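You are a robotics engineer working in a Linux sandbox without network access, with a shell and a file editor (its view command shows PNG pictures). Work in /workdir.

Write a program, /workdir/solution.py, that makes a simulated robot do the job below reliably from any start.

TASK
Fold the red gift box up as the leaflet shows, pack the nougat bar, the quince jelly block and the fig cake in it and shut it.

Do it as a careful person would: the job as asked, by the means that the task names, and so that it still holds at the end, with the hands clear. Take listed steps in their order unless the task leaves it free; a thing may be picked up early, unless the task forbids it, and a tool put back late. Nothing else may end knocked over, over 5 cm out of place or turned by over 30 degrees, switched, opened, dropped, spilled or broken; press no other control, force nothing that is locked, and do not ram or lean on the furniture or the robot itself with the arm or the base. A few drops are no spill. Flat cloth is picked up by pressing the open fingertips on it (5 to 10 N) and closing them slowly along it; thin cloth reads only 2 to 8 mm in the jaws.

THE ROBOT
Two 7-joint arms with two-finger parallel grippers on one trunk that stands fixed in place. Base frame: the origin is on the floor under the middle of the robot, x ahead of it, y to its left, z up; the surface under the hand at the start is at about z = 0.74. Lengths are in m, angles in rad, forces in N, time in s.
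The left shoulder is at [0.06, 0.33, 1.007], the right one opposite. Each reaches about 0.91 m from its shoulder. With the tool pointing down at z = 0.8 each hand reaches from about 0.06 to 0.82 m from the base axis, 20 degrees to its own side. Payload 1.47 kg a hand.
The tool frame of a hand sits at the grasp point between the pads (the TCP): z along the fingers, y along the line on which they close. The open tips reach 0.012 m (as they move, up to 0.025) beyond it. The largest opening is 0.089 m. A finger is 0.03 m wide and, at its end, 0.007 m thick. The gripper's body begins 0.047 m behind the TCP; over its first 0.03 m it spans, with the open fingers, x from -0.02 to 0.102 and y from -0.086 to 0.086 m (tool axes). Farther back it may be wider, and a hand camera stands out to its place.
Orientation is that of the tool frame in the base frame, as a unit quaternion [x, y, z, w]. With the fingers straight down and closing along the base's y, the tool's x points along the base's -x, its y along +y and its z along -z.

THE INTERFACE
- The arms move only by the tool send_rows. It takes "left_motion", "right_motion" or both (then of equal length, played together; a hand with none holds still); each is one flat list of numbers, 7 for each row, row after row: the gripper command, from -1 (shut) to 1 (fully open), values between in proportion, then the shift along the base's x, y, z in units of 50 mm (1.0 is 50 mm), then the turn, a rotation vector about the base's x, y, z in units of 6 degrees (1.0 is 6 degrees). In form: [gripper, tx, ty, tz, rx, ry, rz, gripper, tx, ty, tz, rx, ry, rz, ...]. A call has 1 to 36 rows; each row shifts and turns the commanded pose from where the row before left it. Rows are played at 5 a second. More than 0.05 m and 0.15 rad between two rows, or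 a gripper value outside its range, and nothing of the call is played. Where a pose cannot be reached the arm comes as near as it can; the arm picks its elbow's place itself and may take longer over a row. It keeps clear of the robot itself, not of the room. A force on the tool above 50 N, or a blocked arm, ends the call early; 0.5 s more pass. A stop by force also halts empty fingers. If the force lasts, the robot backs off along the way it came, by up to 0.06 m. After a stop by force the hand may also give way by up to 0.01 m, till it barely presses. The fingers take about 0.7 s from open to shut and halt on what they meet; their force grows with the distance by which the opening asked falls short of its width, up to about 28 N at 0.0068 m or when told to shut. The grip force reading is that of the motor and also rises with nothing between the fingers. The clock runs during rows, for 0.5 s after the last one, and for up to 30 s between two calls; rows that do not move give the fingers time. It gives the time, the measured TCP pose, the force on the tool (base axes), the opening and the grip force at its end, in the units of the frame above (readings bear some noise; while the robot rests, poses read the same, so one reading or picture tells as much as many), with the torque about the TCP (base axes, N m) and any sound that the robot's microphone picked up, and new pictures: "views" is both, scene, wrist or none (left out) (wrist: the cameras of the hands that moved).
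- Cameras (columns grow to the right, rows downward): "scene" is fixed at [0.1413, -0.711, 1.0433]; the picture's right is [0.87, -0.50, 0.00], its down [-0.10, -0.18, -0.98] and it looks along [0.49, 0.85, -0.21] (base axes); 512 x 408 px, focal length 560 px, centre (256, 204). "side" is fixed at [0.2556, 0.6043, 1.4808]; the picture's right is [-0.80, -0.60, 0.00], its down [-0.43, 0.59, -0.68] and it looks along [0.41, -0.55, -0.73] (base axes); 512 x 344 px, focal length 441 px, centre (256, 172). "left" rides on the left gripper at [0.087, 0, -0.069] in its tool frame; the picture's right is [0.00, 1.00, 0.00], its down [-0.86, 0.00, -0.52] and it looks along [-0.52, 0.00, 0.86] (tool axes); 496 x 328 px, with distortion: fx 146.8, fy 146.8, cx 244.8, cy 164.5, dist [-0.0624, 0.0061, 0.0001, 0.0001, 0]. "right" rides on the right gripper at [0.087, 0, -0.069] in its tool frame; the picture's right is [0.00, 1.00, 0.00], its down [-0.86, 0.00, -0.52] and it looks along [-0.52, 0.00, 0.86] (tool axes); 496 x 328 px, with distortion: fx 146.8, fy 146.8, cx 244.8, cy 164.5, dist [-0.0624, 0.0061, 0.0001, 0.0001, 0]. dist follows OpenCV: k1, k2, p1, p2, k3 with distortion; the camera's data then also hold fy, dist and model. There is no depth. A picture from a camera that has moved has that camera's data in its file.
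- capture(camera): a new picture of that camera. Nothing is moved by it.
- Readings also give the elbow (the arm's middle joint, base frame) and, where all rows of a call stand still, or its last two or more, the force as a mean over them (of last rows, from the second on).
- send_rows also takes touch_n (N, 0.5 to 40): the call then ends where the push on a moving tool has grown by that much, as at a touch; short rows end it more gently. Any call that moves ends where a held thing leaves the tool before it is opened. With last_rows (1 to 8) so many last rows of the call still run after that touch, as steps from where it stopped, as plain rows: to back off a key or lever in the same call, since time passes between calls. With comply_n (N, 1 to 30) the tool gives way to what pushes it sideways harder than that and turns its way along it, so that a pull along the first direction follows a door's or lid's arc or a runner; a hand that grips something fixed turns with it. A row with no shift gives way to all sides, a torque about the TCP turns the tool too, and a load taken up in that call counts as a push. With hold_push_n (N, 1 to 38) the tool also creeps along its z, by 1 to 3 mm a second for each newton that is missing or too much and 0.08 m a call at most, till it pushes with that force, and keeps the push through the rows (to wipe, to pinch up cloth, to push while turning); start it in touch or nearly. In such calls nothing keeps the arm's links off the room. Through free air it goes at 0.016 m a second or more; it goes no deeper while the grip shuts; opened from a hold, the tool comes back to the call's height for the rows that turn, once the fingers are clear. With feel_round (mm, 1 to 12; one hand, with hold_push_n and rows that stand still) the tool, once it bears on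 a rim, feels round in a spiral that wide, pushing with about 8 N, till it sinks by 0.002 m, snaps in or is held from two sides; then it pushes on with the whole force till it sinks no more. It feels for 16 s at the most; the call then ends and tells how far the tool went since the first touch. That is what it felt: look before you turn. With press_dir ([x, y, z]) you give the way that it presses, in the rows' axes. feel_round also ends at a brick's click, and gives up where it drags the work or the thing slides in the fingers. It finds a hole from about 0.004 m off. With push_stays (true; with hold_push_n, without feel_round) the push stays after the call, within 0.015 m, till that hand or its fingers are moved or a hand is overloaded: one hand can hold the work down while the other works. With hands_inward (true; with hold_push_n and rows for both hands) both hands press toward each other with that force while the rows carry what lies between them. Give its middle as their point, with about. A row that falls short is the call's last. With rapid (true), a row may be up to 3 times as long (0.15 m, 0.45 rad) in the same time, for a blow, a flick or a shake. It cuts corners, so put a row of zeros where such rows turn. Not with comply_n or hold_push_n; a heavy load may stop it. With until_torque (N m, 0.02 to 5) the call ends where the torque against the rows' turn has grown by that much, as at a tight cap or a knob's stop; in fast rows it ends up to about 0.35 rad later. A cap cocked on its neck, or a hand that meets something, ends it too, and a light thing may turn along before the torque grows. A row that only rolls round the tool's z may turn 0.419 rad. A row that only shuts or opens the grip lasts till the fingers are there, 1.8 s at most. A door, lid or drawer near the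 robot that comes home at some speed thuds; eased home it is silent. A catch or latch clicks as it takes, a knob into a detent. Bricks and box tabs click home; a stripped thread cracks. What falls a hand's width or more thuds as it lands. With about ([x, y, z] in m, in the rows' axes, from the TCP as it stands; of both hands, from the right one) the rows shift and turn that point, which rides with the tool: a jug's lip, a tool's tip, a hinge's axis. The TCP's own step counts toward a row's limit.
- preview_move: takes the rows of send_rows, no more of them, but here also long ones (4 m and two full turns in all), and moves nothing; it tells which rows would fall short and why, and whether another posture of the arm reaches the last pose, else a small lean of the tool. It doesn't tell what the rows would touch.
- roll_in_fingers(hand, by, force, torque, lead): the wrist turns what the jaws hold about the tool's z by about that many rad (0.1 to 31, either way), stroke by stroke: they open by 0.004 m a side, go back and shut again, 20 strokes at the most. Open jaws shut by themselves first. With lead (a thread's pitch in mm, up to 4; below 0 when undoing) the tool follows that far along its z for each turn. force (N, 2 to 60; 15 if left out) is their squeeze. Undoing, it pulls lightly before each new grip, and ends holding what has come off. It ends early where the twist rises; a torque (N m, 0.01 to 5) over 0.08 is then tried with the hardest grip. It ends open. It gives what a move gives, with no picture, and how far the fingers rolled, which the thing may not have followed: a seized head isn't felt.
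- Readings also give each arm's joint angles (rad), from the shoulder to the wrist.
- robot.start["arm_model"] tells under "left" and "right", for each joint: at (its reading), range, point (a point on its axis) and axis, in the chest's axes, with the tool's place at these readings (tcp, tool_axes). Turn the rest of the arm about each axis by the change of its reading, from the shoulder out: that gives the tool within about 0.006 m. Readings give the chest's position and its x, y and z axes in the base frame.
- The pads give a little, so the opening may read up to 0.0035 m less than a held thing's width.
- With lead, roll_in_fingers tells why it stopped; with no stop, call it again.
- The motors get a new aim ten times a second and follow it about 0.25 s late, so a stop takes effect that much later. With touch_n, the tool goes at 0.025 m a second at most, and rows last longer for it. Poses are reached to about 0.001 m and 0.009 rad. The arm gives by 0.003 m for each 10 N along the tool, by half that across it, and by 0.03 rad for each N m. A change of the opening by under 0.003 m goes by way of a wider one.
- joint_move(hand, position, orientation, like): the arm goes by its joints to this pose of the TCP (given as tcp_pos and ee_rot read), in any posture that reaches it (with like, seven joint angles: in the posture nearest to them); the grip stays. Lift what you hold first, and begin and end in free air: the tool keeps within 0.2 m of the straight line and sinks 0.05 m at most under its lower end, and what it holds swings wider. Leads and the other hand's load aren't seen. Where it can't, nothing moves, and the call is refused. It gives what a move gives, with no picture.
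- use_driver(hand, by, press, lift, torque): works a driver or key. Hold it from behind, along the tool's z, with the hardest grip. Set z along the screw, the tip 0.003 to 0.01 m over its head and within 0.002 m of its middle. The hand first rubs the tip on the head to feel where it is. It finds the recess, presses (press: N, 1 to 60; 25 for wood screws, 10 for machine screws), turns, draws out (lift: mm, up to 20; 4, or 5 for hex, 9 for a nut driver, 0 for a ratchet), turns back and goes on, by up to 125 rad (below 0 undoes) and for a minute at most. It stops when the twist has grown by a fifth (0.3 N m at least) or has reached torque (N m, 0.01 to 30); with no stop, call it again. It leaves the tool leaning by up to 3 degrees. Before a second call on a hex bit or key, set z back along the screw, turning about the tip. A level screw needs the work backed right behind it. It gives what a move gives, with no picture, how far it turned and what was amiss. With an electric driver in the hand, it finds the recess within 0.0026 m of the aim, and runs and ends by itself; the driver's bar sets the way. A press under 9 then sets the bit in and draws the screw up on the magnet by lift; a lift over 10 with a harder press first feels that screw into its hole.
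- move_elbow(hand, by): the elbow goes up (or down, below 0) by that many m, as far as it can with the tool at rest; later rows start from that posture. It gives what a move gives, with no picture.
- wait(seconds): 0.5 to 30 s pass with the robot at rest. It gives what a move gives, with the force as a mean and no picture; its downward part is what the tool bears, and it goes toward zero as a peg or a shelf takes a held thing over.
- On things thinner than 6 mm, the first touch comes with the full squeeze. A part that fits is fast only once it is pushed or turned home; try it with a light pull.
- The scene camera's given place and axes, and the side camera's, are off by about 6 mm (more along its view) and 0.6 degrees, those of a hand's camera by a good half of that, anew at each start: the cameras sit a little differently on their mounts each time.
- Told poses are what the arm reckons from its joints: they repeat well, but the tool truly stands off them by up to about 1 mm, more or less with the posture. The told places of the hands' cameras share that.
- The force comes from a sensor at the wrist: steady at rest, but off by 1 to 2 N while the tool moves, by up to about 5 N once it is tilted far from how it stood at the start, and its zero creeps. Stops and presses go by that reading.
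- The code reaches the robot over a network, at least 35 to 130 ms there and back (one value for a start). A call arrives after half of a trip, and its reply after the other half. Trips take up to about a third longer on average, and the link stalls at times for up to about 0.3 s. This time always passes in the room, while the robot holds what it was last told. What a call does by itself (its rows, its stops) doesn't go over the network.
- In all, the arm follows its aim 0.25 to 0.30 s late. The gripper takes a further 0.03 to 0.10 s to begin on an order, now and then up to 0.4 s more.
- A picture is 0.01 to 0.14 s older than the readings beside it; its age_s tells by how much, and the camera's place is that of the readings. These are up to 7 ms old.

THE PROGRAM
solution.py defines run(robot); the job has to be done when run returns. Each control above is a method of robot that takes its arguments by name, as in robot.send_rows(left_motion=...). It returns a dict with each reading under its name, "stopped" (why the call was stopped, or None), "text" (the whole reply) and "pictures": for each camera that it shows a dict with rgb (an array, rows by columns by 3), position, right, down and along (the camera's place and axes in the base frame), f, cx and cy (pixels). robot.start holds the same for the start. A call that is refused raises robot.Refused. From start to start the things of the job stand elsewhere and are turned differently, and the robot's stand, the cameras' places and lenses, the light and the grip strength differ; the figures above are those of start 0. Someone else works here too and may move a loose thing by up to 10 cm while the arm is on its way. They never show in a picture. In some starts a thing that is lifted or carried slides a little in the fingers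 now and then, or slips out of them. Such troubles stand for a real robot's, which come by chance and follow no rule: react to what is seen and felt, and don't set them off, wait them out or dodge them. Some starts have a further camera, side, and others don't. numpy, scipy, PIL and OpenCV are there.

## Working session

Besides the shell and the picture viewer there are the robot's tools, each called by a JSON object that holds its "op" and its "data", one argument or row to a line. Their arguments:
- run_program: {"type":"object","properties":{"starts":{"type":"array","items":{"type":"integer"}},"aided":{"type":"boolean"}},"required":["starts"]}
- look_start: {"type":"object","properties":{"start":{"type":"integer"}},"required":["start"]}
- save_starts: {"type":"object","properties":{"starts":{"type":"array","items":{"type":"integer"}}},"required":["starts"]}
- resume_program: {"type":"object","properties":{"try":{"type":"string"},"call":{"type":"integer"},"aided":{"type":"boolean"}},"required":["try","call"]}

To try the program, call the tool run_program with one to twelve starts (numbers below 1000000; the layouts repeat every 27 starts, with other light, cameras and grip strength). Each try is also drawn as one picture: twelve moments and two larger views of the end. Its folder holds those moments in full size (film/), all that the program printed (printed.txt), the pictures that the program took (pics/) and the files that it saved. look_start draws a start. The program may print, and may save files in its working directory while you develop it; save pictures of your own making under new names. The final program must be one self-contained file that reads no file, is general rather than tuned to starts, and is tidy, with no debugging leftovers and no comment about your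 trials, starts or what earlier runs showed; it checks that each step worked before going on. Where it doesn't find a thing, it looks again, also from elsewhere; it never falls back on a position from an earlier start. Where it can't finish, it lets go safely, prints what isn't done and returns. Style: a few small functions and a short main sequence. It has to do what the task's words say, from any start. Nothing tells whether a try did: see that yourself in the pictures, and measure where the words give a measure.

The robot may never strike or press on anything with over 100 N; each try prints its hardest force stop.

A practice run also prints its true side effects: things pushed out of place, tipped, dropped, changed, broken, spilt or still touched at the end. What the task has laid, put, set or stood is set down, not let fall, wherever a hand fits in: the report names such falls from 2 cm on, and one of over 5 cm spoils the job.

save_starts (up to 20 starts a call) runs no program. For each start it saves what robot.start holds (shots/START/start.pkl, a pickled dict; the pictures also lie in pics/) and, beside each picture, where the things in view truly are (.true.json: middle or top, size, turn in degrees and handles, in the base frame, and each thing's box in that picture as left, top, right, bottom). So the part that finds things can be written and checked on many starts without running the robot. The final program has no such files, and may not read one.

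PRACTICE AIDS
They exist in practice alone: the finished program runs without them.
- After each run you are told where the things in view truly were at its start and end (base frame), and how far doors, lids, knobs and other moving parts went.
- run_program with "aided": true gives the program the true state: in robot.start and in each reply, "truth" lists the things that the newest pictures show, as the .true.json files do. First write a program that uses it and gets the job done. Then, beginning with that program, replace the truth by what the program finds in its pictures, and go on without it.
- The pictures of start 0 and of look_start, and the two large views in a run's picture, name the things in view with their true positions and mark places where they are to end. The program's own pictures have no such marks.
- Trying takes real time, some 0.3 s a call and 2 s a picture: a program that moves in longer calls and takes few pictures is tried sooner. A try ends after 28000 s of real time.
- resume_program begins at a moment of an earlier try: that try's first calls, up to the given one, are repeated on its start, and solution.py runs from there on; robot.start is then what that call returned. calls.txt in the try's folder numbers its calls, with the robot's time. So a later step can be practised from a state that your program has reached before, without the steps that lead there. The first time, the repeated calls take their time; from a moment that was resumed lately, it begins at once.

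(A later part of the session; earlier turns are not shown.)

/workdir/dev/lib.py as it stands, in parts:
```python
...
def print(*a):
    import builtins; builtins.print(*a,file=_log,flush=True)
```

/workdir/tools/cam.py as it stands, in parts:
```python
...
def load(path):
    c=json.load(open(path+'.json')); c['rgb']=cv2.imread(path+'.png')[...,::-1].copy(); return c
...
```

```bash
cd /workdir; ls; cat dev/lib.py; cat dev/model.py
```

```text
dev
pics
runs
shots
solution.py
start0
tools
view
import numpy as np, pickle
from scipy.spatial.transform import Rotation as Rot, Slerp
HANDS=('left','right')
def unit(v): v=np.asarray(v,float); return v/np.linalg.norm(v)
def tool(z,x):
    z=unit(z); x=np.asarray(x,float); x=unit(x-z*(x@z))
    return Rot.from_matrix(np.column_stack([x,np.cross(z,x),z]))
class Bot:
    def __init__(s,robot):
        s.robot=robot; s.r=robot.start; s.cmd={}; s.grip={}; s.T={}; s.n=0
        for h in HANDS:
            s.sync(h); s.grip[h]=-1 if s.r[h+'_finger_gap']<0.003 else s.r[h+'_finger_gap']/0.0889*2-1
        s.note(s.r)
    def note(s,r):
        for t in r.get('truth') or []: s.T[t['name'].replace('red gift box ','')]=t
    def meas(s,h): return np.array(s.r[h+'_tcp_pos']),Rot.from_quat(s.r[h+'_ee_rot'])
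    def sync(s,h): s.cmd[h]=s.meas(h)
    def force(s,h): return np.array(s.r.get(h+'_mean force') or s.r[h+'_wrist_force'])
    def rows(s,h,way,step,turn):
        p,R=s.cmd[h]; out=[]
        for q,Q in way:
            d=q-p; w=(Q*R.inv()).as_rotvec()
            n=int(max(1,np.ceil(np.linalg.norm(d)/step-1e-6),np.ceil(np.linalg.norm(w)/turn-1e-6)))
            out+=[(d/n,w/n)]*n; p,R=q,Q
        return out
    def go(s,h,way,grip=None,step=0.03,turn=0.13,rest=0,**kw):
        if isinstance(way,tuple): way=[way]
        if grip is not None: s.grip[h]=grip
        rows=s.rows(h,way,step,turn)+[(np.zeros(3),np.zeros(3))]*rest
        for i in range(0,len(rows),36):
            flat=[float(x) for d,w in rows[i:i+36] for x in (s.grip[h],*(d/0.05),*(w/np.radians(6)))]
            k=dict(kw)
            if i+36<len(rows): k.pop('views',None)
            s.r=s.robot.send_rows(**{h+'_motion':flat},**k); s.note(s.r); s.n+=1
            if s.r['stopped']:
                print('  STOP',h,s.r['stopped'][:150]); s.sync(h); return False
        if way: s.cmd[h]=way[-1]
        if 'hold_push_n' in kw or 'comply_n' in kw: s.sync(h)
        err=s.meas(h)[0]-s.cmd[h][0]
        if np.linalg.norm(err)>0.004: print('  OFF',h,np.round(err*1000,1), s.r['text'].split('\n')[0:1], [l for l in s.r['text'].split('\n') if ':' not in l[:32]])
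        return True
    def look(s,*cams):
        out=[]
        for c in cams:
            r=s.robot.capture(camera=c); s.note(r); out.append(r['pictures'][c])
        return out
    def angles(s,*cams):
        s.T={}
        s.look(*(cams or ('scene',)))
        b=s.T.get('red gift box')
        o=f"box {b['centre']} {b['yaw']} t{b['tilt']} | " if b else ''
        return o+', '.join(f"{''.join(w[0] for w in n.split())}={t['now']:.0f}" for n,t in sorted(s.T.items()) if 'now' in t and abs(t['now'])>=1)
    def state(s,h):
        p,R=s.meas(h)
        return f"err {np.round((p-s.cmd[h][0])*1000,1)} F {s.force(h)}"
class Frame:
    def __init__(s,x,y,yaw,z=0.74):
        s.o=np.array([x,y,z]); s.R=Rot.from_euler('z',yaw,degrees=True)
    def p(s,q): return s.o+s.R.apply(np.asarray(q,float)/1000)
    def v(s,q): return s.R.apply(np.asarray(q,float))
    def inv(s,p): return s.R.inv().apply(p-s.o)*1000
    def pose(s,q,z,x,at=(0,0,25)):
        R=s.R*tool(z,x)
        return s.p(q)-R.apply(np.asarray(at,float)/1000),R
def sd(a): return np.sin(np.radians(a))
def cd(a): return np.cos(np.radians(a))
_log=open('log.txt','w')
def print(*a):
    import builtins; builtins.print(*a,file=_log,flush=True)
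import numpy as np, cv2
from scipy.spatial.transform import Rotation as Rot
from scipy.spatial import ConvexHull, cKDTree
def sd(a): return np.sin(np.radians(a))
def cd(a): return np.cos(np.radians(a))
def sym(h): return h+[(-x,y) for x,y in h[::-1]]
def mir(p,sx,sy=1): return [(sx*x,sy*y) for x,y in p]
EAR=[(80,49.5),(119,49.5),(122,53),(122,91),(97,106),(80,106.5)]
WING=[(72,112),(80,113),(97,120),(110,130),(126,149),(126,171.5),(72,192.5)]
# name: parent, hinge point, outward direction, outline
PANELS={'base':(None,None,None,sym([(83.25,-46.5),(83.25,46.5)])),
 'front':('base',(0,-46.5),(0,-1),sym([(80,-46.5),(80,-108.7)])),
 'back':('base',(0,46.5),(0,1),sym([(80,46.5),(80,109.4)])),
 'lid':('back',(0,109.4),(0,1),sym([(72,109.4),(72,199)])),
 'tuck':('lid',(0,199),(0,1),sym([(67.5,199),(67.5,237),(65,246),(58.5,252.5),(49.5,255)]))}
for s,n in ((1,'r'),(-1,'l')):
    PANELS[n+'fe']=('front',(80*s,0),(s,0),mir(EAR,s,-1))
    PANELS[n+'be']=('back',(80*s,0),(s,0),mir(EAR,s))
    PANELS[n+'wing']=('lid',(72*s,0),(s,0),mir(WING,s))
    PANELS[n+'out']=('base',(83.25*s,0),(s,0),mir([(83.25,-47),(146.3,-47),(146.3,47),(83.25,47)],s))
    PANELS[n+'top']=(n+'out',(146.3*s,0),(s,0),mir([(146.3,-43.5),(153.1,-43.5),(153.1,43.5),(146.3,43.5)],s))
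    PANELS[n+'in']=(n+'top',(153.1*s,0),(s,0),mir([(153.1,-43.3),(213,-40.5),(213,40.5),(153.1,43.3)],s))
def fk(ang):
    T={}
    for n,(par,h,d,_) in PANELS.items():
        if par is None: T[n]=(np.eye(3),np.zeros(3)); continue
        R=Rot.from_rotvec(np.array([d[1],-d[0],0.])*np.radians(ang.get(n,0))).as_matrix(); c=np.array([*h,1.5])
        Rp,tp=T[par]; T[n]=(Rp@R,Rp@(c-R@c)+tp)
    return T
def bx(x,y,z): return [(a,b,c) for a in x for b in y for c in z]
def pieces(gap=0):
    g=gap/2; a=np.arccos((g-8.2)/55); dz=55*np.sin(a)-54.4; out=[]
    for s in (1,-1):
        f=lambda P:[(x,s*(g+y),z+dz) for x,y,z in P]
        out.append(('pad',f(bx((-15,15),(0,6.5),(-18,24.5)))))
        out.append(('fback',f(bx((-11,11),(0,12),(-18,4)))))
        out.append(('froot',f([(x,y,z) for x in (-16,16) for y,z in [(0,-18),(16,-16),(34,-33),(33,-43),(5,-30)]])))
        m=(g+27+35)/2+22
        out.append(('knuckle',[(x,s*y,z) for x in (-8,8) for y,z in [(g+27,-30+dz),(g+36,-36+dz),(m+6,-55+dz/2),(m,-85),(35,-91)]]))
    out.append(('body',bx((-20,20),(-53,53),(-47,))+bx((-24,24),(-53,53),(-110,))+bx((-38,38),(-48,48),(-145,))))
    out.append(('bbox',bx((-47,-22),(-15,15),(-120,-82))))
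    out.append(('cam',bx((78,112),(-14,14),(-98,-64))))
    out.append(('strut',bx((22,30),(-5,5),(-130,-120))+bx((85,90),(-5,5),(-95,-85))))
    out.append(('wrist',[(42*cd(t),42*sd(t),z) for t in range(0,360,30) for z in (-145,-290)]))
    return [(n,np.array(p,float)) for n,p in out]
_c={}
def samples(gap):
    if gap not in _c:
        P=[];N=[]
        for n,p in pieces(gap):
            for t in ConvexHull(p).simplices:
                a,b,c=p[t]; k=int(max(np.linalg.norm(a-b),np.linalg.norm(a-c),np.linalg.norm(b-c))/(2 if n in('pad','fback') else 4))+1
                q=[a+(b-a)*i/k+(c-a)*j/k for i in range(k+1) for j in range(k+1-i)]; P+=q; N+=[n]*len(q)
        P,i=np.unique(np.round(P,0),axis=0,return_index=True); _c[gap]=(P,np.array(N)[i])
    return _c[gap]
def lean(az,tilt,cam):
    z=-np.array([sd(tilt)*cd(az),sd(tilt)*sd(az),cd(tilt)])
    R0=Rot.from_matrix([[cd(cam),sd(cam),0],[sd(cam),-cd(cam),0],[0,0,-1]])
    return Rot.from_rotvec(np.radians(tilt)*np.array([-sd(az),cd(az),0]))*R0
def hand(tip,R,gap=0,at=(0,0,24.5)): return (np.array(tip,float)-R.apply(at),R,gap)
def polydist(Q,poly):
    poly=np.array(poly,float); a=poly; e=np.roll(poly,-1,0)-a
    d=Q[:,None]-a; t=np.clip((d*e).sum(-1)/(e*e).sum(-1),0,1)
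    D=np.linalg.norm(d-t[...,None]*e,axis=-1).min(1)
    cr=e[:,0]*d[...,1]-e[:,1]*d[...,0]
    return np.where((cr>=0).all(1)|(cr<=0).all(1),0,D)
def clear(h,ang,lim=12):
    P,N=samples(h[2]); W=h[1].apply(P)+h[0]; out={}
    for n,(R,t) in fk(ang).items():
        Q=(W-t)@R; m=np.abs(Q[:,2]-1.5)<lim+2
        if m.any():
            D=np.hypot(polydist(Q[m,:2],PANELS[n][3]),np.maximum(np.abs(Q[m,2]-1.5)-1.5,0))
            for part in set(N[m][D<lim]): out[n+'/'+part]=round(D[N[m]==part].min())
    for part in set(N[W[:,2]<lim]): out['table/'+part]=round(W[N==part,2].min())
    return out
def between(a,b):
    A=a[1].apply(samples(a[2])[0])+a[0]; B=b[1].apply(samples(b[2])[0])+b[0]
    d,i=cKDTree(A).query(B); k=d.argmin(); return round(d[k]),str(samples(a[2])[1][i[k]]),str(samples(b[2])[1][k])
def sweep(name,states,lim=10):
    best={}; hh=(999,)
    for ang,hs in states:
        for i,h in enumerate(hs):
            for k,v in clear(h,ang,lim).items(): best[f'{i}:{k}']=min(v,best.get(f'{i}:{k}',99))
        if len(hs)==2: hh=min(hh,between(*hs))
    print(name,'| hands',hh,'|',' '.join(f'{k}={v}' for k,v in sorted(best.items()) if not k.endswith(('table/pad','base/pad'))))
```

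View /workdir/start0/pics/000_side.png

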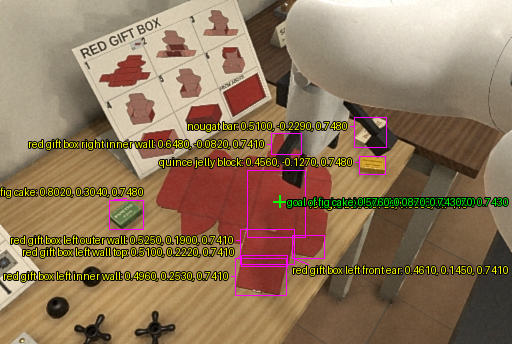

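```bash
cd /workdir; ls dev view runs tools pics; cat tools/pics.py tools/last.sh tools/cam.py; cat solution.py; ls runs/009* runs/008*
```

```text
dev:
__pycache__
design1.py
lib.py
model.py

pics:

runs:
003_start2
004_start2
005_start2
006_start2
007_start2
008_start2
009_start2
010_start19

tools:
cam.py
geom.py
grip.py
last.sh
layout.py
mont.py
overview.py
pics.py
templ.py

view:
a.png
avg.npy
b.png
m_left.png
m_scene.png
m_side.png
import sys,glob,cv2,numpy as np
# usage: pics.py run scale cols name...
run=sorted(glob.glob('runs/*/'))[-1] if sys.argv[1]=='last' else glob.glob(f'runs/{sys.argv[1]}*/')[0]
sc=float(sys.argv[2]); cols=int(sys.argv[3]); fs=[]
for n in sys.argv[4:]:
    fs+=sorted(glob.glob(run+n+'*.png') if '/' in n else glob.glob(run+'pics/'+n+'*.png'))
ims=[]
for f in fs:
    im=cv2.imread(f); im=cv2.resize(im,None,fx=sc,fy=sc,interpolation=cv2.INTER_CUBIC if sc>1 else cv2.INTER_AREA)
    cv2.putText(im,f.split('/')[-1][:-4],(3,14),0,0.5,(0,255,0),1); ims.append(im)
W=max(i.shape[1] for i in ims);H=max(i.shape[0] for i in ims)
M=np.zeros((H*((len(ims)+cols-1)//cols),W*cols,3),'u1')
for k,i in enumerate(ims): M[k//cols*H:k//cols*H+i.shape[0],k%cols*W:k%cols*W+i.shape[1]]=i
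cv2.imwrite('view/a.png',M); print(M.shape,len(ims))
d=$(ls -d runs/*/ | sort | tail -1); echo $d; grep -v 'changed by as much' $d/log.txt | cut -c1-${1:-260}
import json,numpy as np,cv2
def load(path):
    c=json.load(open(path+'.json')); c['rgb']=cv2.imread(path+'.png')[...,::-1].copy(); return c
def project(c,P):
    d=np.asarray(P,float)-np.array(c['position'])
    z=d@np.array(c['along']); x=d@np.array(c['right'])/z; y=d@np.array(c['down'])/z
    if c.get('dist') is not None:
        k1,k2,p1,p2,k3=c['dist']; r2=x*x+y*y; g=1+k1*r2+k2*r2*r2+k3*r2**3
        x,y=x*g+2*p1*x*y+p2*(r2+2*x*x),y*g+p1*(r2+2*y*y)+2*p2*x*y
    return np.stack([c['f']*x+c['cx'],c.get('fy',c['f'])*y+c['cy']],-1),z
def rect(c,cx,cy,yaw,z=0.743,x0=-.24,x1=.24,y0=-.14,y1=.28,s=2500):
    xs=np.arange(x0,x1,1/s); ys=np.arange(y1,y0,-1/s); X,Y=np.meshgrid(xs,ys)
    a=np.radians(yaw)
    P=np.stack([cx+X*np.cos(a)-Y*np.sin(a),cy+X*np.sin(a)+Y*np.cos(a),X*0+z],-1)
    uv,zz=project(c,P); uv[zz<0]=-10
    return cv2.remap(c['rgb'],uv[...,0].astype('f4'),uv[...,1].astype('f4'),cv2.INTER_CUBIC)
import sys; sys.path.insert(0,'/workdir/dev')
from lib import *
def run(robot):
    b=Bot(robot)
    def box():
        b.look('left'); t=b.T['red gift box']; print('  box',t['centre'],t['yaw']); return Frame(*t['centre'][:2],t['yaw'])
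    B=box(); at=(0,0,12)
    P=lambda F,h: F.pose((0,0,h),(0,0,-1),(0,-1,0),at)
    for N,to in [(5,(0.50,0,-57)),(12,(0.50,0,-90))]:
        b.go('left',P(B,40),grip=1); b.go('left',P(B,8))
        b.go('left',P(B,-4),touch_n=2,step=0.0015)
        b.go('left',[],rest=3,hold_push_n=N,push_stays=True); print(b.state('left'))
        h=B.inv(b.cmd['left'][0])[2]-12; F=Frame(*to)
        b.go('left',P(F,h),step=0.006,turn=0.04,hold_push_n=N); print(b.state('left'),b.r['left_ft_torque'])
        b.go('left',P(F,40)); B=box()
    def prev(h,pose):
        p,R=b.cmd[h]; d=pose[0]-p; w=(pose[1]*R.inv()).as_rotvec(); n=12
        r=robot.preview_move(**{h+'_motion':[float(x) for x in (-1,*(d/n/.05),*(w/n/np.radians(6)))]*n})
        return r['text']
    b.go('left',B.pose((-40,0,30),(0,0,-1),(0,-1,0)),grip=-1)
    b.go('right',B.pose((250,0,30),(0,0,-1),(0,-1,0)),grip=-1)
    print(prev('right',B.pose((10,0,30),(0,0,-1),(0,-1,0))))
    b.go('right',B.pose((100,0,30),(0,0,-1),(0,-1,0)),step=0.01); print(b.r['text'])
    b.go('right',B.pose((70,0,30),(0,0,-1),(0,-1,0)),step=0.003,touch_n=5); print(b.r['text'])
    b.look('scene')
runs/008_start2:
calls.txt
film
film.png
log.txt
pics
printed.txt
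solution.py

runs/009_start2:
calls.txt
film
film.png
log.txt
pics
printed.txt
solution.py
```

```bash
cd /workdir; cat runs/008_start2/solution.py runs/008_start2/log.txt; cat runs/009_start2/solution.py runs/009_start2/log.txt; cat dev/design1.py; python3 -c "
import json
for t in json.load(open('shots/19/pics/000_scene.true.json'))[:30]: print(t)
" | cut -c1-420; ls shots/19/pics
```

```text
import sys; sys.path.insert(0,'/workdir/dev')
from lib import *
def run(robot):
    b=Bot(robot); t=b.T['red gift box']; B=Frame(*t['centre'][:2],t['yaw'])
    zl=(sd(35),0,-cd(35)); xl=(0,-1,0)
    b.go('left',B.pose((-30,20,80),zl,xl),grip=-1)
    b.go('left',B.pose((-30,20,12),zl,xl))
    b.go('left',B.pose((-30,20,0),zl,xl),touch_n=3,step=0.0015)
    b.go('left',[],rest=6,hold_push_n=25,push_stays=True,press_dir=[0,0,-1]); print(b.state('left'))
    z=(0,0,-1); x=(0,-1,0); at=(-15,0,25)
    P=lambda y,h: B.pose((45,y,h),z,x,at)
    b.go('right',P(-116,80),grip=-1)
    b.go('right',P(-116,4))
    b.go('right',P(-116,-4),touch_n=2,step=0.001)
    loc=lambda: np.round(B.inv(b.meas('right')[0]+b.meas('right')[1].apply(np.array(at)/1000)),1).tolist()
    print(loc()); z0=loc()[2]
    b.go('right',P(-112,z0+0.5),rest=3); print(b.state('right'),loc())
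    def fw():
        b.look('right'); return b.T['front wall']['now'],b.T['red gift box']['centre']
    b.go('right',P(-100,z0+0.5),touch_n=2,step=0.001); print(b.state('right'),loc())
    y0=loc()[1]; L=62; pre=7
    A=lambda a,r: P(y0+L-r*cd(a),z0+0.5+r*sd(a))
    b.go('right',A(0,L-pre),rest=3); print(b.state('right'),loc())
    for a0,a in [(0,10),(10,20),(20,30),(30,45)]:
        b.go('right',[A(k,L-pre) for k in np.linspace(a0,a,4)[1:]],rest=3); print(a,b.state('right'),loc(),fw())
    b.go('right',[A(45,L+8),A(30,L+15),P(-125,8)],rest=2); print(fw())
    if fw()[0]<5: return
    for y in [-90,-80,-70,-60]:
        b.go('right',P(y,8+(y+90)),rest=3,step=0.004); print(y,b.state('right'),loc(),fw())
    b.go('right',P(-120,40),rest=2,step=0.01); print(fw())
    robot.wait(seconds=10); print(fw())
    for y in [-48,-40,-30,-20]:
        b.go('right',P(y,40),rest=3,step=0.005); print(y,b.state('right'),loc(),fw())
        b.go('right',P(-110,40),rest=2,step=0.01); print(fw())
    robot.wait(seconds=20); print(fw())
    robot.wait(seconds=30); print(fw())
  STOP left stopped in row 7 (left hand): the force on the tool changed by as much as was asked; the commanded pose now lies on the row's line, as far along as th
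err [0. 0. 0.] F [-6.35  3.81 19.65]
  STOP right stopped in row 8 (right hand): the force on the tool changed by as much as was asked; the commanded pose now lies on the row's line, as far along as t
[44.7, -116.8, -0.8]
err [ 0.1 -0.5  0.1] F [0.28 0.01 0.36] [45.5, -111.9, -0.2]
  STOP right stopped in row 6 (right hand): the force on the tool changed by as much as was asked; the commanded pose now lies on the row's line, as far along as t
err [0. 0. 0.] F [ 0.  -0.1  0.2] [45.5, -108.3, 0.1]
err [-2.3 -1.  -0.6] F [-7.73 -2.01  4.41] [46.1, -103.8, -1.0]
  OFF right [-2.4 -1.6 -2.8] ['t: 21.3'] ["right joints allow a turn about the tool's z of: [0.0, -6.283]"]
10 err [-2.4 -1.6 -2.8] F [-4.94 -1.94 -1.06] [46.7, -103.1, 6.4] (6.8, [0.574, -0.013, 0.741])
20 err [ 0.5  0.4 -0.4] F [0.21 0.1  0.29] [44.6, -97.5, 18.1] (0.0, [0.575, -0.013, 0.741])
30 err [ 0.2  0.2 -0.8] F [-0.06 -0.17  0.1 ] [44.8, -93.7, 26.4] (0.0, [0.575, -0.013, 0.741])
45 err [ 0.1  0.  -0.4] F [-0.09 -0.28  0.34] [45.0, -85.1, 38.2] (0.0, [0.575, -0.014, 0.741])
(0.0, [0.575, -0.014, 0.741])
import sys; sys.path.insert(0,'/workdir/dev')
from lib import *
def run(robot):
    b=Bot(robot); t=b.T['red gift box']; B=Frame(*t['centre'][:2],t['yaw'])
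    zl=(sd(35),0,-cd(35)); xl=(0,-1,0)
    b.go('left',B.pose((-10,20,80),zl,xl),grip=-1)
    b.go('left',B.pose((-10,20,12),zl,xl))
    b.go('left',B.pose((-10,20,0),zl,xl),touch_n=3,step=0.0015)
    p,R=b.cmd['left']
    b.go('left',(p+[-0.003,0.002,0],R),step=0.001,rest=4,hold_push_n=25,push_stays=True,press_dir=[0,0,-1]); print(b.state('left'))
    z=(0,0,-1); x=(0,-1,0); at=(-15,0,25)
    P=lambda y,h: B.pose((35,y,h),z,x,at)
    b.go('right',P(-116,80),grip=-1)
    b.go('right',P(-116,4))
    b.go('right',P(-116,-4),touch_n=2,step=0.001)
    loc=lambda: np.round(B.inv(b.meas('right')[0]+b.meas('right')[1].apply(np.array(at)/1000)),1).tolist()
    print(loc()); z0=loc()[2]
    b.go('right',P(-112,z0+0.9),rest=3); print(b.state('right'),loc())
    def fw():
        b.look('right'); return b.T['front wall']['now'],b.T['red gift box']['centre']
    b.go('right',P(-100,z0+0.9),touch_n=2,step=0.001); print(b.state('right'),loc())
    L=62
    b.go('right',[],rest=6,hold_push_n=11,press_dir=[1,0,0],push_stays=True); print(b.state('right'),loc(),b.force('left'))
    for a0,a in [(0,10),(10,20),(20,30),(30,45)]:
        p,R=b.cmd['right']; m=(a+a0)/2
        b.go('right',[(p+np.array([cd(a0)-cd(k),0,sd(k)-sd(a0)])*0.062,R) for k in np.linspace(a0,a,6)[1:]],hold_push_n=11,press_dir=[cd(m),0,-sd(m)],push_stays=True); print(a,b.state('right'),loc(),b.force('left'),fw())
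        if b.T['front wall']['now']<3: return
    y0=loc()[1]-L*(1-cd(45))
    A=lambda a,r: P(y0+L-r*cd(a),z0+0.5+r*sd(a))
    b.go('right',[A(45,L+8),A(30,L+15),P(-125,8)],rest=2); print(fw())
    if fw()[0]<5: return
    for y in [-90,-80,-70,-60]:
        b.go('right',P(y,8+(y+90)),rest=3,step=0.004); print(y,b.state('right'),loc(),fw())
    b.go('right',P(-120,40),rest=2,step=0.01); print(fw())
    robot.wait(seconds=10); print(fw())
    for y in [-48,-40,-30,-20]:
        b.go('right',P(y,40),rest=3,step=0.005); print(y,b.state('right'),loc(),fw())
        b.go('right',P(-110,40),rest=2,step=0.01); print(fw())
    robot.wait(seconds=20); print(fw())
    robot.wait(seconds=30); print(fw())
  STOP left stopped in row 7 (left hand): the force on the tool changed by as much as was asked; the commanded pose now lies on the row's line, as far along as th
err [0. 0. 0.] F [-4.13  1.86 24.6 ]
  STOP right stopped in row 8 (right hand): the force on the tool changed by as much as was asked; the commanded pose now lies on the row's line, as far along as t
[35.1, -117.3, -0.8]
err [0.5 0.1 0. ] F [0.05 0.03 0.24] [34.9, -111.5, 0.1]
  STOP right stopped in row 4 (right hand): the force on the tool changed by as much as was asked; the commanded pose now lies on the row's line, as far along as t
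err [0. 0. 0.] F [ 0.1 -0.2  0.3] [34.1, -109.4, 0.2]
err [0. 0. 0.] F [-8.86 -1.63  3.54] [35.7, -106.2, -0.8] [-1.33  0.97 24.23]
10 err [0. 0. 0.] F [-9.2 -2.7 -0.8] [35.9, -103.4, 7.6] [ 0.8  0.6 24. ] (7.5, [0.574, -0.012, 0.741])
20 err [0. 0. 0.] F [-7.8 -2.  -1.4] [36.2, -98.8, 16.9] [ 1.5  1.  24.1] (14.3, [0.576, -0.012, 0.741])
30 err [0. 0. 0.] F [-12.9  -4.    2.1] [36.6, -93.4, 26.9] [ 3.3  0.7 24.2] (24.2, [0.577, -0.012, 0.741])
45 err [0. 0. 0.] F [-11.   -4.1   6. ] [36.3, -82.5, 43.1] [ 3.7  0.6 24.3] (42.3, [0.578, -0.012, 0.741])
  OFF right [4.  0.8 0.5] ['t: 28.9'] ["right joints allow a turn about the tool's z of: [0.0, -6.283]"]
(15.9, [0.577, -0.012, 0.741])
  STOP right stopped in row 11 (left hand): the force on the tool passed its limit at 50 N (the readings are from after the stop); the commanded pose is now the me
-90 err [0. 0. 0.] F [-13.85  -3.86   4.08] [34.3, -94.0, 5.6] (15.1, [0.584, -0.011, 0.741])
-80 err [-0.3 -0.1  0.3] F [-2.95 -0.82 -0.06] [35.2, -80.5, 18.2] (24.9, [0.59, -0.011, 0.741])
-70 err [-0.8 -0.6 -0.1] F [-3.42 -1.46  0.18] [35.7, -71.0, 27.8] (34.2, [0.594, -0.011, 0.742])
-60 err [-1.  -0.6 -0.9] F [-4.34 -1.01  0.22] [35.7, -61.2, 37.0] (42.8, [0.598, -0.011, 0.742])
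(18.6, [0.597, -0.012, 0.741])
(18.6, [0.597, -0.012, 0.741])
-48 err [0.  0.1 0.2] F [-0.16 -0.19  0.17] [35.0, -48.1, 40.1] (18.6, [0.597, -0.012, 0.741])
(18.6, [0.597, -0.012, 0.741])
-40 err [-0.5  0.3  0.7] F [ 0.   -0.02  0.33] [34.7, -40.6, 40.7] (18.6, [0.597, -0.012, 0.741])
(18.6, [0.597, -0.012, 0.741])
-30 err [-0.5  0.   0.3] F [-0.12 -0.13  0.21] [35.0, -30.6, 40.3] (18.6, [0.597, -0.012, 0.741])
(18.6, [0.597, -0.012, 0.741])
-20 err [-0.5 -0.1  0.5] F [-0.21 -0.36  0.1 ] [35.1, -20.6, 40.5] (18.6, [0.597, -0.012, 0.741])
(18.6, [0.597, -0.012, 0.741])
(18.5, [0.597, -0.012, 0.741])
(18.5, [0.597, -0.012, 0.741])
from model import *
for H in [hand((-35,-15,8),lean(245,40,335)),hand((-35,-10,8),lean(235,42,325))]:
  for az,t,cam in [(60,20,330),(45,30,315),(30,35,300),(20,40,290),(90,15,270),(90,15,0),(90,20,180)]:
    R=lean(az,t,cam); st=[]
    for a in (60,80,100,122):
        P=samples(0)[0]; n=np.array([0,-sd(a),cd(a)]); u=np.array([0,cd(a),sd(a)])
        tipc=np.array([(x,y,24.5) for x in(-15,15) for y in (-6,6)]); k=(R.apply(tipc)@n).argmax()
        st.append(({'back':a},[H,hand(np.array([25,46.5,1.5])+50*u-1.5*n,R,at=tipc[k])]))
    sweep(f'back {az,t,cam}',st[1:]); 
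000_left.json
000_left.png
000_left.true.json
000_right.json
000_right.png
000_right.true.json
000_scene.json
000_scene.png
000_scene.true.json
000_side.json
000_side.png
000_side.true.jsonTraceback (most recent call last):
  File "<string>", line 3, in <module>
    for t in json.load(open('shots/19/pics/000_scene.true.json'))[:30]: print(t)
             ~~~~~~~~~~~~~~~~~~~~~~~~~~~~~~~~~~~~~~~~~~~~~~~~~~~~^^^^^
KeyError: slice(None, 30, None)
```

```bash
cd /workdir; python3 - <<'E'
import cv2
im=cv2.imread('shots/0/pics/000_side.png')
c=im[0:190,60:290]
cv2.imwrite('view/a.png',cv2.resize(c,None,fx=4,fy=4,interpolation=cv2.INTER_CUBIC))
E
```

```text
(no output)
```

View /workdir/view/a.png

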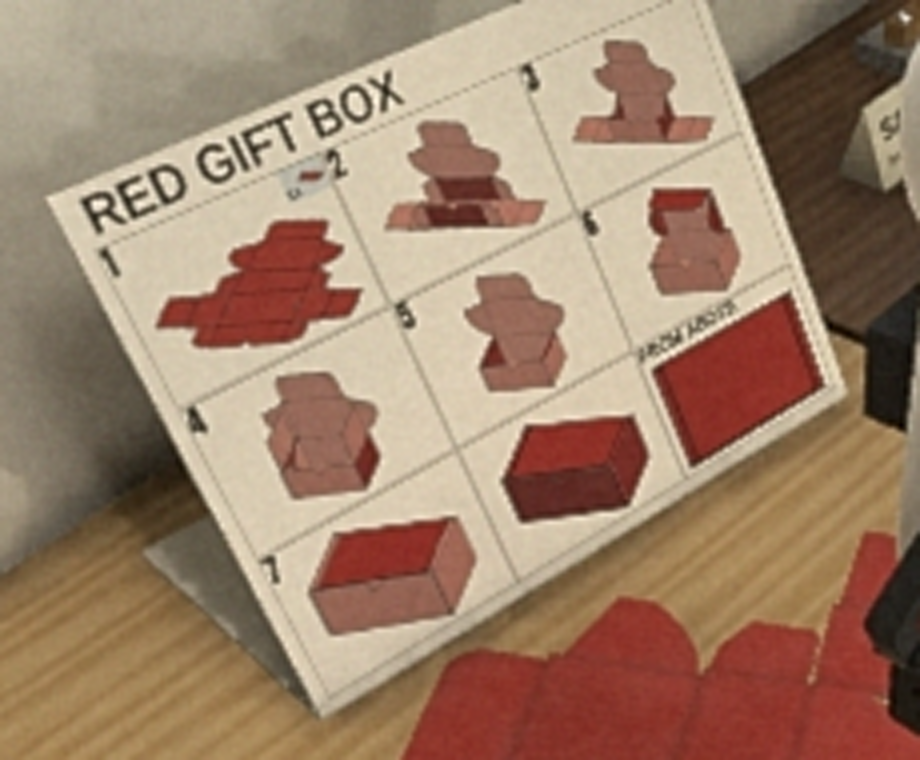

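```bash
cd /workdir
python3 - <<'E'
import pickle,json,numpy as np
s=pickle.load(open('shots/19/start.pkl','rb'))
print(s.keys())
m=s['arm_model']['left']
print({k:(v if k!='joints' else None) for k,v in m.items()} if isinstance(m,dict) else m)
for j in m.get('joints',[]): print(j)
print([j['range'] for j in s['arm_model']['right']['joints']])
t=json.load(open('shots/19/pics/000_right.true.json')); print(type(t),list(t.keys()))
for x in list(t.values())[0][:4] if isinstance(list(t.values())[0],list) else []: print(x)
for S in range(27):
    T={}
    for c in('left','right','scene','side'):
        t=json.load(open(f'shots/{S}/pics/000_{c}.true.json'))
        for v in t.values():
            if isinstance(v,list):
                for x in v:
                    if isinstance(x,dict) and 'name' in x: T[x['name']]=x
    f=lambda n:(T[n]['centre'][:2],T[n]['yaw']) if n in T else None
    print(S,f('red gift box'),f('nougat bar'),f('quince jelly block'),f('fig cake'))
E
```

```text
dict_keys(['stopped', 'text', 't', 'left_tcp_pos', 'left_ee_rot', 'left_wrist_force', 'left_ft_torque', 'left_finger_gap', 'left_grasp_force', 'left_joint angles', 'left_elbow', 'right_tcp_pos', 'right_ee_rot', 'right_wrist_force', 'right_ft_torque', 'right_finger_gap', 'right_grasp_force', 'right_joint angles', 'right_elbow', 'chest position', 'chest axes', 'pictures', 'arm_model'])
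{'at': [0.95243, -0.17785, -0.43424, 1.9888, -0.07697, 1.3172, -2.59775], 'range': [[-3.05433, 3.05433], [-2.02458, 2.05949], [-3.05433, 3.05433], [-0.05236, 3.15905], [-3.05433, 3.05433], [-1.65806, 3.10669], [-3.05433, 3.05433]], 'point': [[0.06, 0.33, 0.0], [0.06, 0.33, 0.0], [0.03, 0.3722, 0.2884], [0.0751, 0.3468, 0.2968], [0.3785, 0.1704, 0.2849], [0.3785, 0.1704, 0.2849], [0.4434, 0.1312, 0.1878]], 'axis': [[0.0, 0.0, -1.0], [0.8148, 0.5797, 0.0], [0.1025, -0.1441, -0.9842], [0.4991, 0.8634, -0.0744], [-0.828, 0.5005, 0.253], [0.5173, 0.8558, 0.0], [0.0019, -0.0012, 1.0]], 'slides': [False, False, False, False, False, False, False], 'tcp': [0.4431, 0.1314, 0.038], 'tool_axes': [[-1.0, -0.0003, 0.0019], [-0.0003, 1.0, 0.0012], [-0.0019, 0.0012, -1.0]]}Traceback (most recent call last):
  File "<stdin>", line 7, in <module>
KeyError: 'joints'
```

```bash
cd /workdir; python3 - <<'E'
import pickle,json,numpy as np
s=pickle.load(open('shots/19/start.pkl','rb'))
print(s['arm_model']['right'])
t=json.load(open('shots/19/pics/000_right.true.json')); print(type(t),list(t.keys()))
L=[v for v in t.values() if isinstance(v,list)][0]
for x in L[:3]+L[-3:]: print(x)
for S in range(27):
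    T={}
    for c in('left','right','scene','side'):
        t=json.load(open(f'shots/{S}/pics/000_{c}.true.json'))
        for v in t.values():
            if isinstance(v,list):
                for x in v:
                    if isinstance(x,dict) and 'name' in x: T[x['name']]=x
    f=lambda n:(T[n]['centre'][:2],T[n]['yaw']) if n in T else None
    print(S,f('red gift box'),f('nougat bar'),f('quince jelly block'),f('fig cake'))
E
```

```text
{'at': [1.28491, -0.78418, -0.70825, 2.16403, -0.4777, 1.61879, -2.42409], 'range': [[-3.05433, 3.05433], [-2.02458, 2.05949], [-3.05433, 3.05433], [-0.05236, 3.15905], [-3.05433, 3.05433], [-1.65806, 3.10669], [-3.05433, 3.05433]], 'point': [[0.06, -0.33, 0.0], [0.06, -0.33, 0.0], [0.0017, -0.5285, 0.2074], [0.0424, -0.5111, 0.2356], [0.3216, -0.3161, 0.3211], [0.3216, -0.3161, 0.3211], [0.3791, -0.2662, 0.2242]], 'axis': [[0.0, 0.0, 1.0], [-0.9594, 0.2819, 0.0], [-0.1991, -0.6776, 0.708], [-0.5989, 0.656, 0.4594], [0.7545, 0.6545, 0.049], [-0.6553, 0.7554, 0.0003], [0.0005, 0.0008, -1.0]], 'slides': [False, False, False, False, False, False, False], 'tcp': [0.3792, -0.2661, 0.0744], 'tool_axes': [[-1.0, 0.0029, -0.0005], [0.0029, 1.0, 0.0008], [0.0005, 0.0008, -1.0]]}
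<class 'dict'> ['time_s', 'things']
{'name': 'red gift box', 'centre': [0.542, 0.004, 0.741], 'size': [0.166, 0.093, 0.003], 'yaw': -87.0, 'tilt': 0, 'foot_top_z': [0.74, 0.743], 'box': [300, 150, 355, 178]}
{'name': 'nougat bar', 'centre': [0.613, -0.344, 0.748], 'size': [0.105, 0.03, 0.016], 'yaw': -136.0, 'tilt': 0, 'foot_top_z': [0.74, 0.756], 'box': [207, 171, 236, 195]}
{'name': 'red gift box inside', 'top': [0.546, 0.005, 0.743], 'size': [0.122, 0.066], 'yaw': -87.0}
{'name': 'cross head', 'centre': [0.575, 0.345, 0.753], 'size': [0.067, 0.067, 0.025], 'yaw': 135.0, 'tilt': 0, 'foot_top_z': [0.74, 0.765], 'box': [406, 168, 426, 181]}
{'name': 'red gift box right inner wall', 'centre': [0.553, -0.179, 0.741], 'handles': [[0.555, -0.202, 0.741]], 'moves': 'turns', 'axis': [-1.0, -0.06, 0.0], 'pivot': [0.551, -0.148, 0.741], 'now': -0.0, 'shut_open': [90.0, 0.0], 'box': [261, 156, 281, 179]}
{'name': 'red gift box left lid wing', 'centre': [0.69, 0.108, 0.741], 'handles': [[0.697, 0.132, 0.741]], 'moves': 'turns', 'axis': [1.0, 0.06, 0.0], 'pivot': [0.69, 0.085, 0.741], 'now': 0.0, 'shut_open': [90.0, 0.0], 'box': [334, 190, 350, 205]}
0 ([0.572, 0.085], -66.0) ([0.51, -0.229], 87.0) ([0.456, -0.127], -152.0) ([0.802, 0.304], -94.0)
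1 ([0.476, 0.035], 149.0) ([0.412, -0.255], 139.0) ([0.594, -0.206], 20.0) ([0.76, 0.266], 99.0)
2 ([0.569, -0.012], -90.0) ([0.437, -0.216], 90.0) ([0.728, -0.229], 119.0) ([0.751, 0.193], -3.0)
3 ([0.597, -0.048], -81.0) ([0.559, -0.391], -146.0) ([0.747, -0.208], -108.0) ([0.668, 0.186], 45.0)
4 ([0.561, -0.011], 18.0) ([0.637, -0.19], 103.0) ([0.732, -0.157], 157.0) ([0.539, 0.357], -6.0)
5 ([0.457, -0.036], -57.0) ([0.583, -0.383], -39.0) ([0.671, -0.192], -177.0) ([0.724, 0.127], -179.0)
6 ([0.484, 0.046], -106.0) ([0.435, -0.242], 13.0) ([0.662, -0.149], 122.0) ([0.662, 0.207], 167.0)
7 ([0.448, 0.03], -84.0) ([0.678, -0.22], 126.0) ([0.475, -0.24], -42.0) ([0.691, 0.286], 125.0)
8 ([0.547, -0.036], -103.0) ([0.717, -0.233], -88.0) ([0.633, -0.243], -100.0) ([0.667, 0.204], 86.0)
9 ([0.486, 0.082], -84.0) ([0.393, -0.123], 56.0) ([0.729, -0.168], -45.0) ([0.667, 0.328], -143.0)
10 ([0.627, 0.058], 64.0) ([0.451, -0.227], -38.0) ([0.6, -0.202], -3.0) ([0.658, 0.319], -33.0)
11 ([0.564, -0.002], -59.0) ([0.757, -0.184], 71.0) ([0.802, -0.29], -1.0) ([0.715, 0.246], 27.0)
12 ([0.48, -0.004], -78.0) ([0.453, -0.236], 175.0) ([0.684, -0.191], 179.0) ([0.658, 0.193], -98.0)
13 ([0.523, -0.07], -75.0) ([0.67, -0.273], -138.0) ([0.612, -0.402], 100.0) ([0.589, 0.143], -176.0)
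14 ([0.452, -0.033], -106.0) ([0.457, -0.281], 173.0) ([0.647, -0.242], 34.0) ([0.561, 0.255], -20.0)
15 ([0.582, -0.081], -60.0) ([0.617, -0.358], -79.0) ([0.819, -0.262], 80.0) ([0.634, 0.234], -45.0)
16 ([0.52, 0.089], -84.0) ([0.63, -0.219], -66.0) ([0.717, -0.223], -33.0) ([0.776, 0.288], 145.0)
17 ([0.582, 0.035], -68.0) ([0.451, -0.254], -65.0) ([0.623, -0.263], 26.0) ([0.618, 0.226], -88.0)
18 ([0.598, -0.019], -91.0) ([0.648, -0.279], -145.0) ([0.706, -0.159], 39.0) ([0.707, 0.187], 78.0)
19 ([0.542, 0.004], -87.0) ([0.613, -0.344], -136.0) ([0.483, -0.289], -101.0) ([0.697, 0.207], 116.0)
20 ([0.49, 0.013], -80.0) ([0.569, -0.296], 19.0) ([0.701, -0.159], 60.0) ([0.788, 0.195], 177.0)
21 ([0.539, 0.074], -93.0) ([0.654, -0.19], 42.0) ([0.651, -0.101], 165.0) ([0.585, 0.335], 134.0)
22 ([0.483, 0.034], -79.0) ([0.588, -0.172], 105.0) ([0.405, -0.161], 23.0) ([0.628, 0.272], -79.0)
23 ([0.526, -0.019], -110.0) ([0.6, -0.29], -154.0) ([0.73, -0.228], 132.0) ([0.457, 0.199], -83.0)
24 ([0.494, 0.076], -73.0) ([0.727, -0.14], -49.0) ([0.612, -0.177], -89.0) ([0.624, 0.369], 4.0)
25 ([0.537, 0.136], -87.0) ([0.734, -0.129], -15.0) ([0.672, -0.053], 16.0) ([0.65, 0.353], 90.0)
26 ([0.581, 0.016], -76.0) ([0.686, -0.241], -77.0) ([0.534, -0.198], -158.0) ([0.688, 0.247], -129.0)
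```

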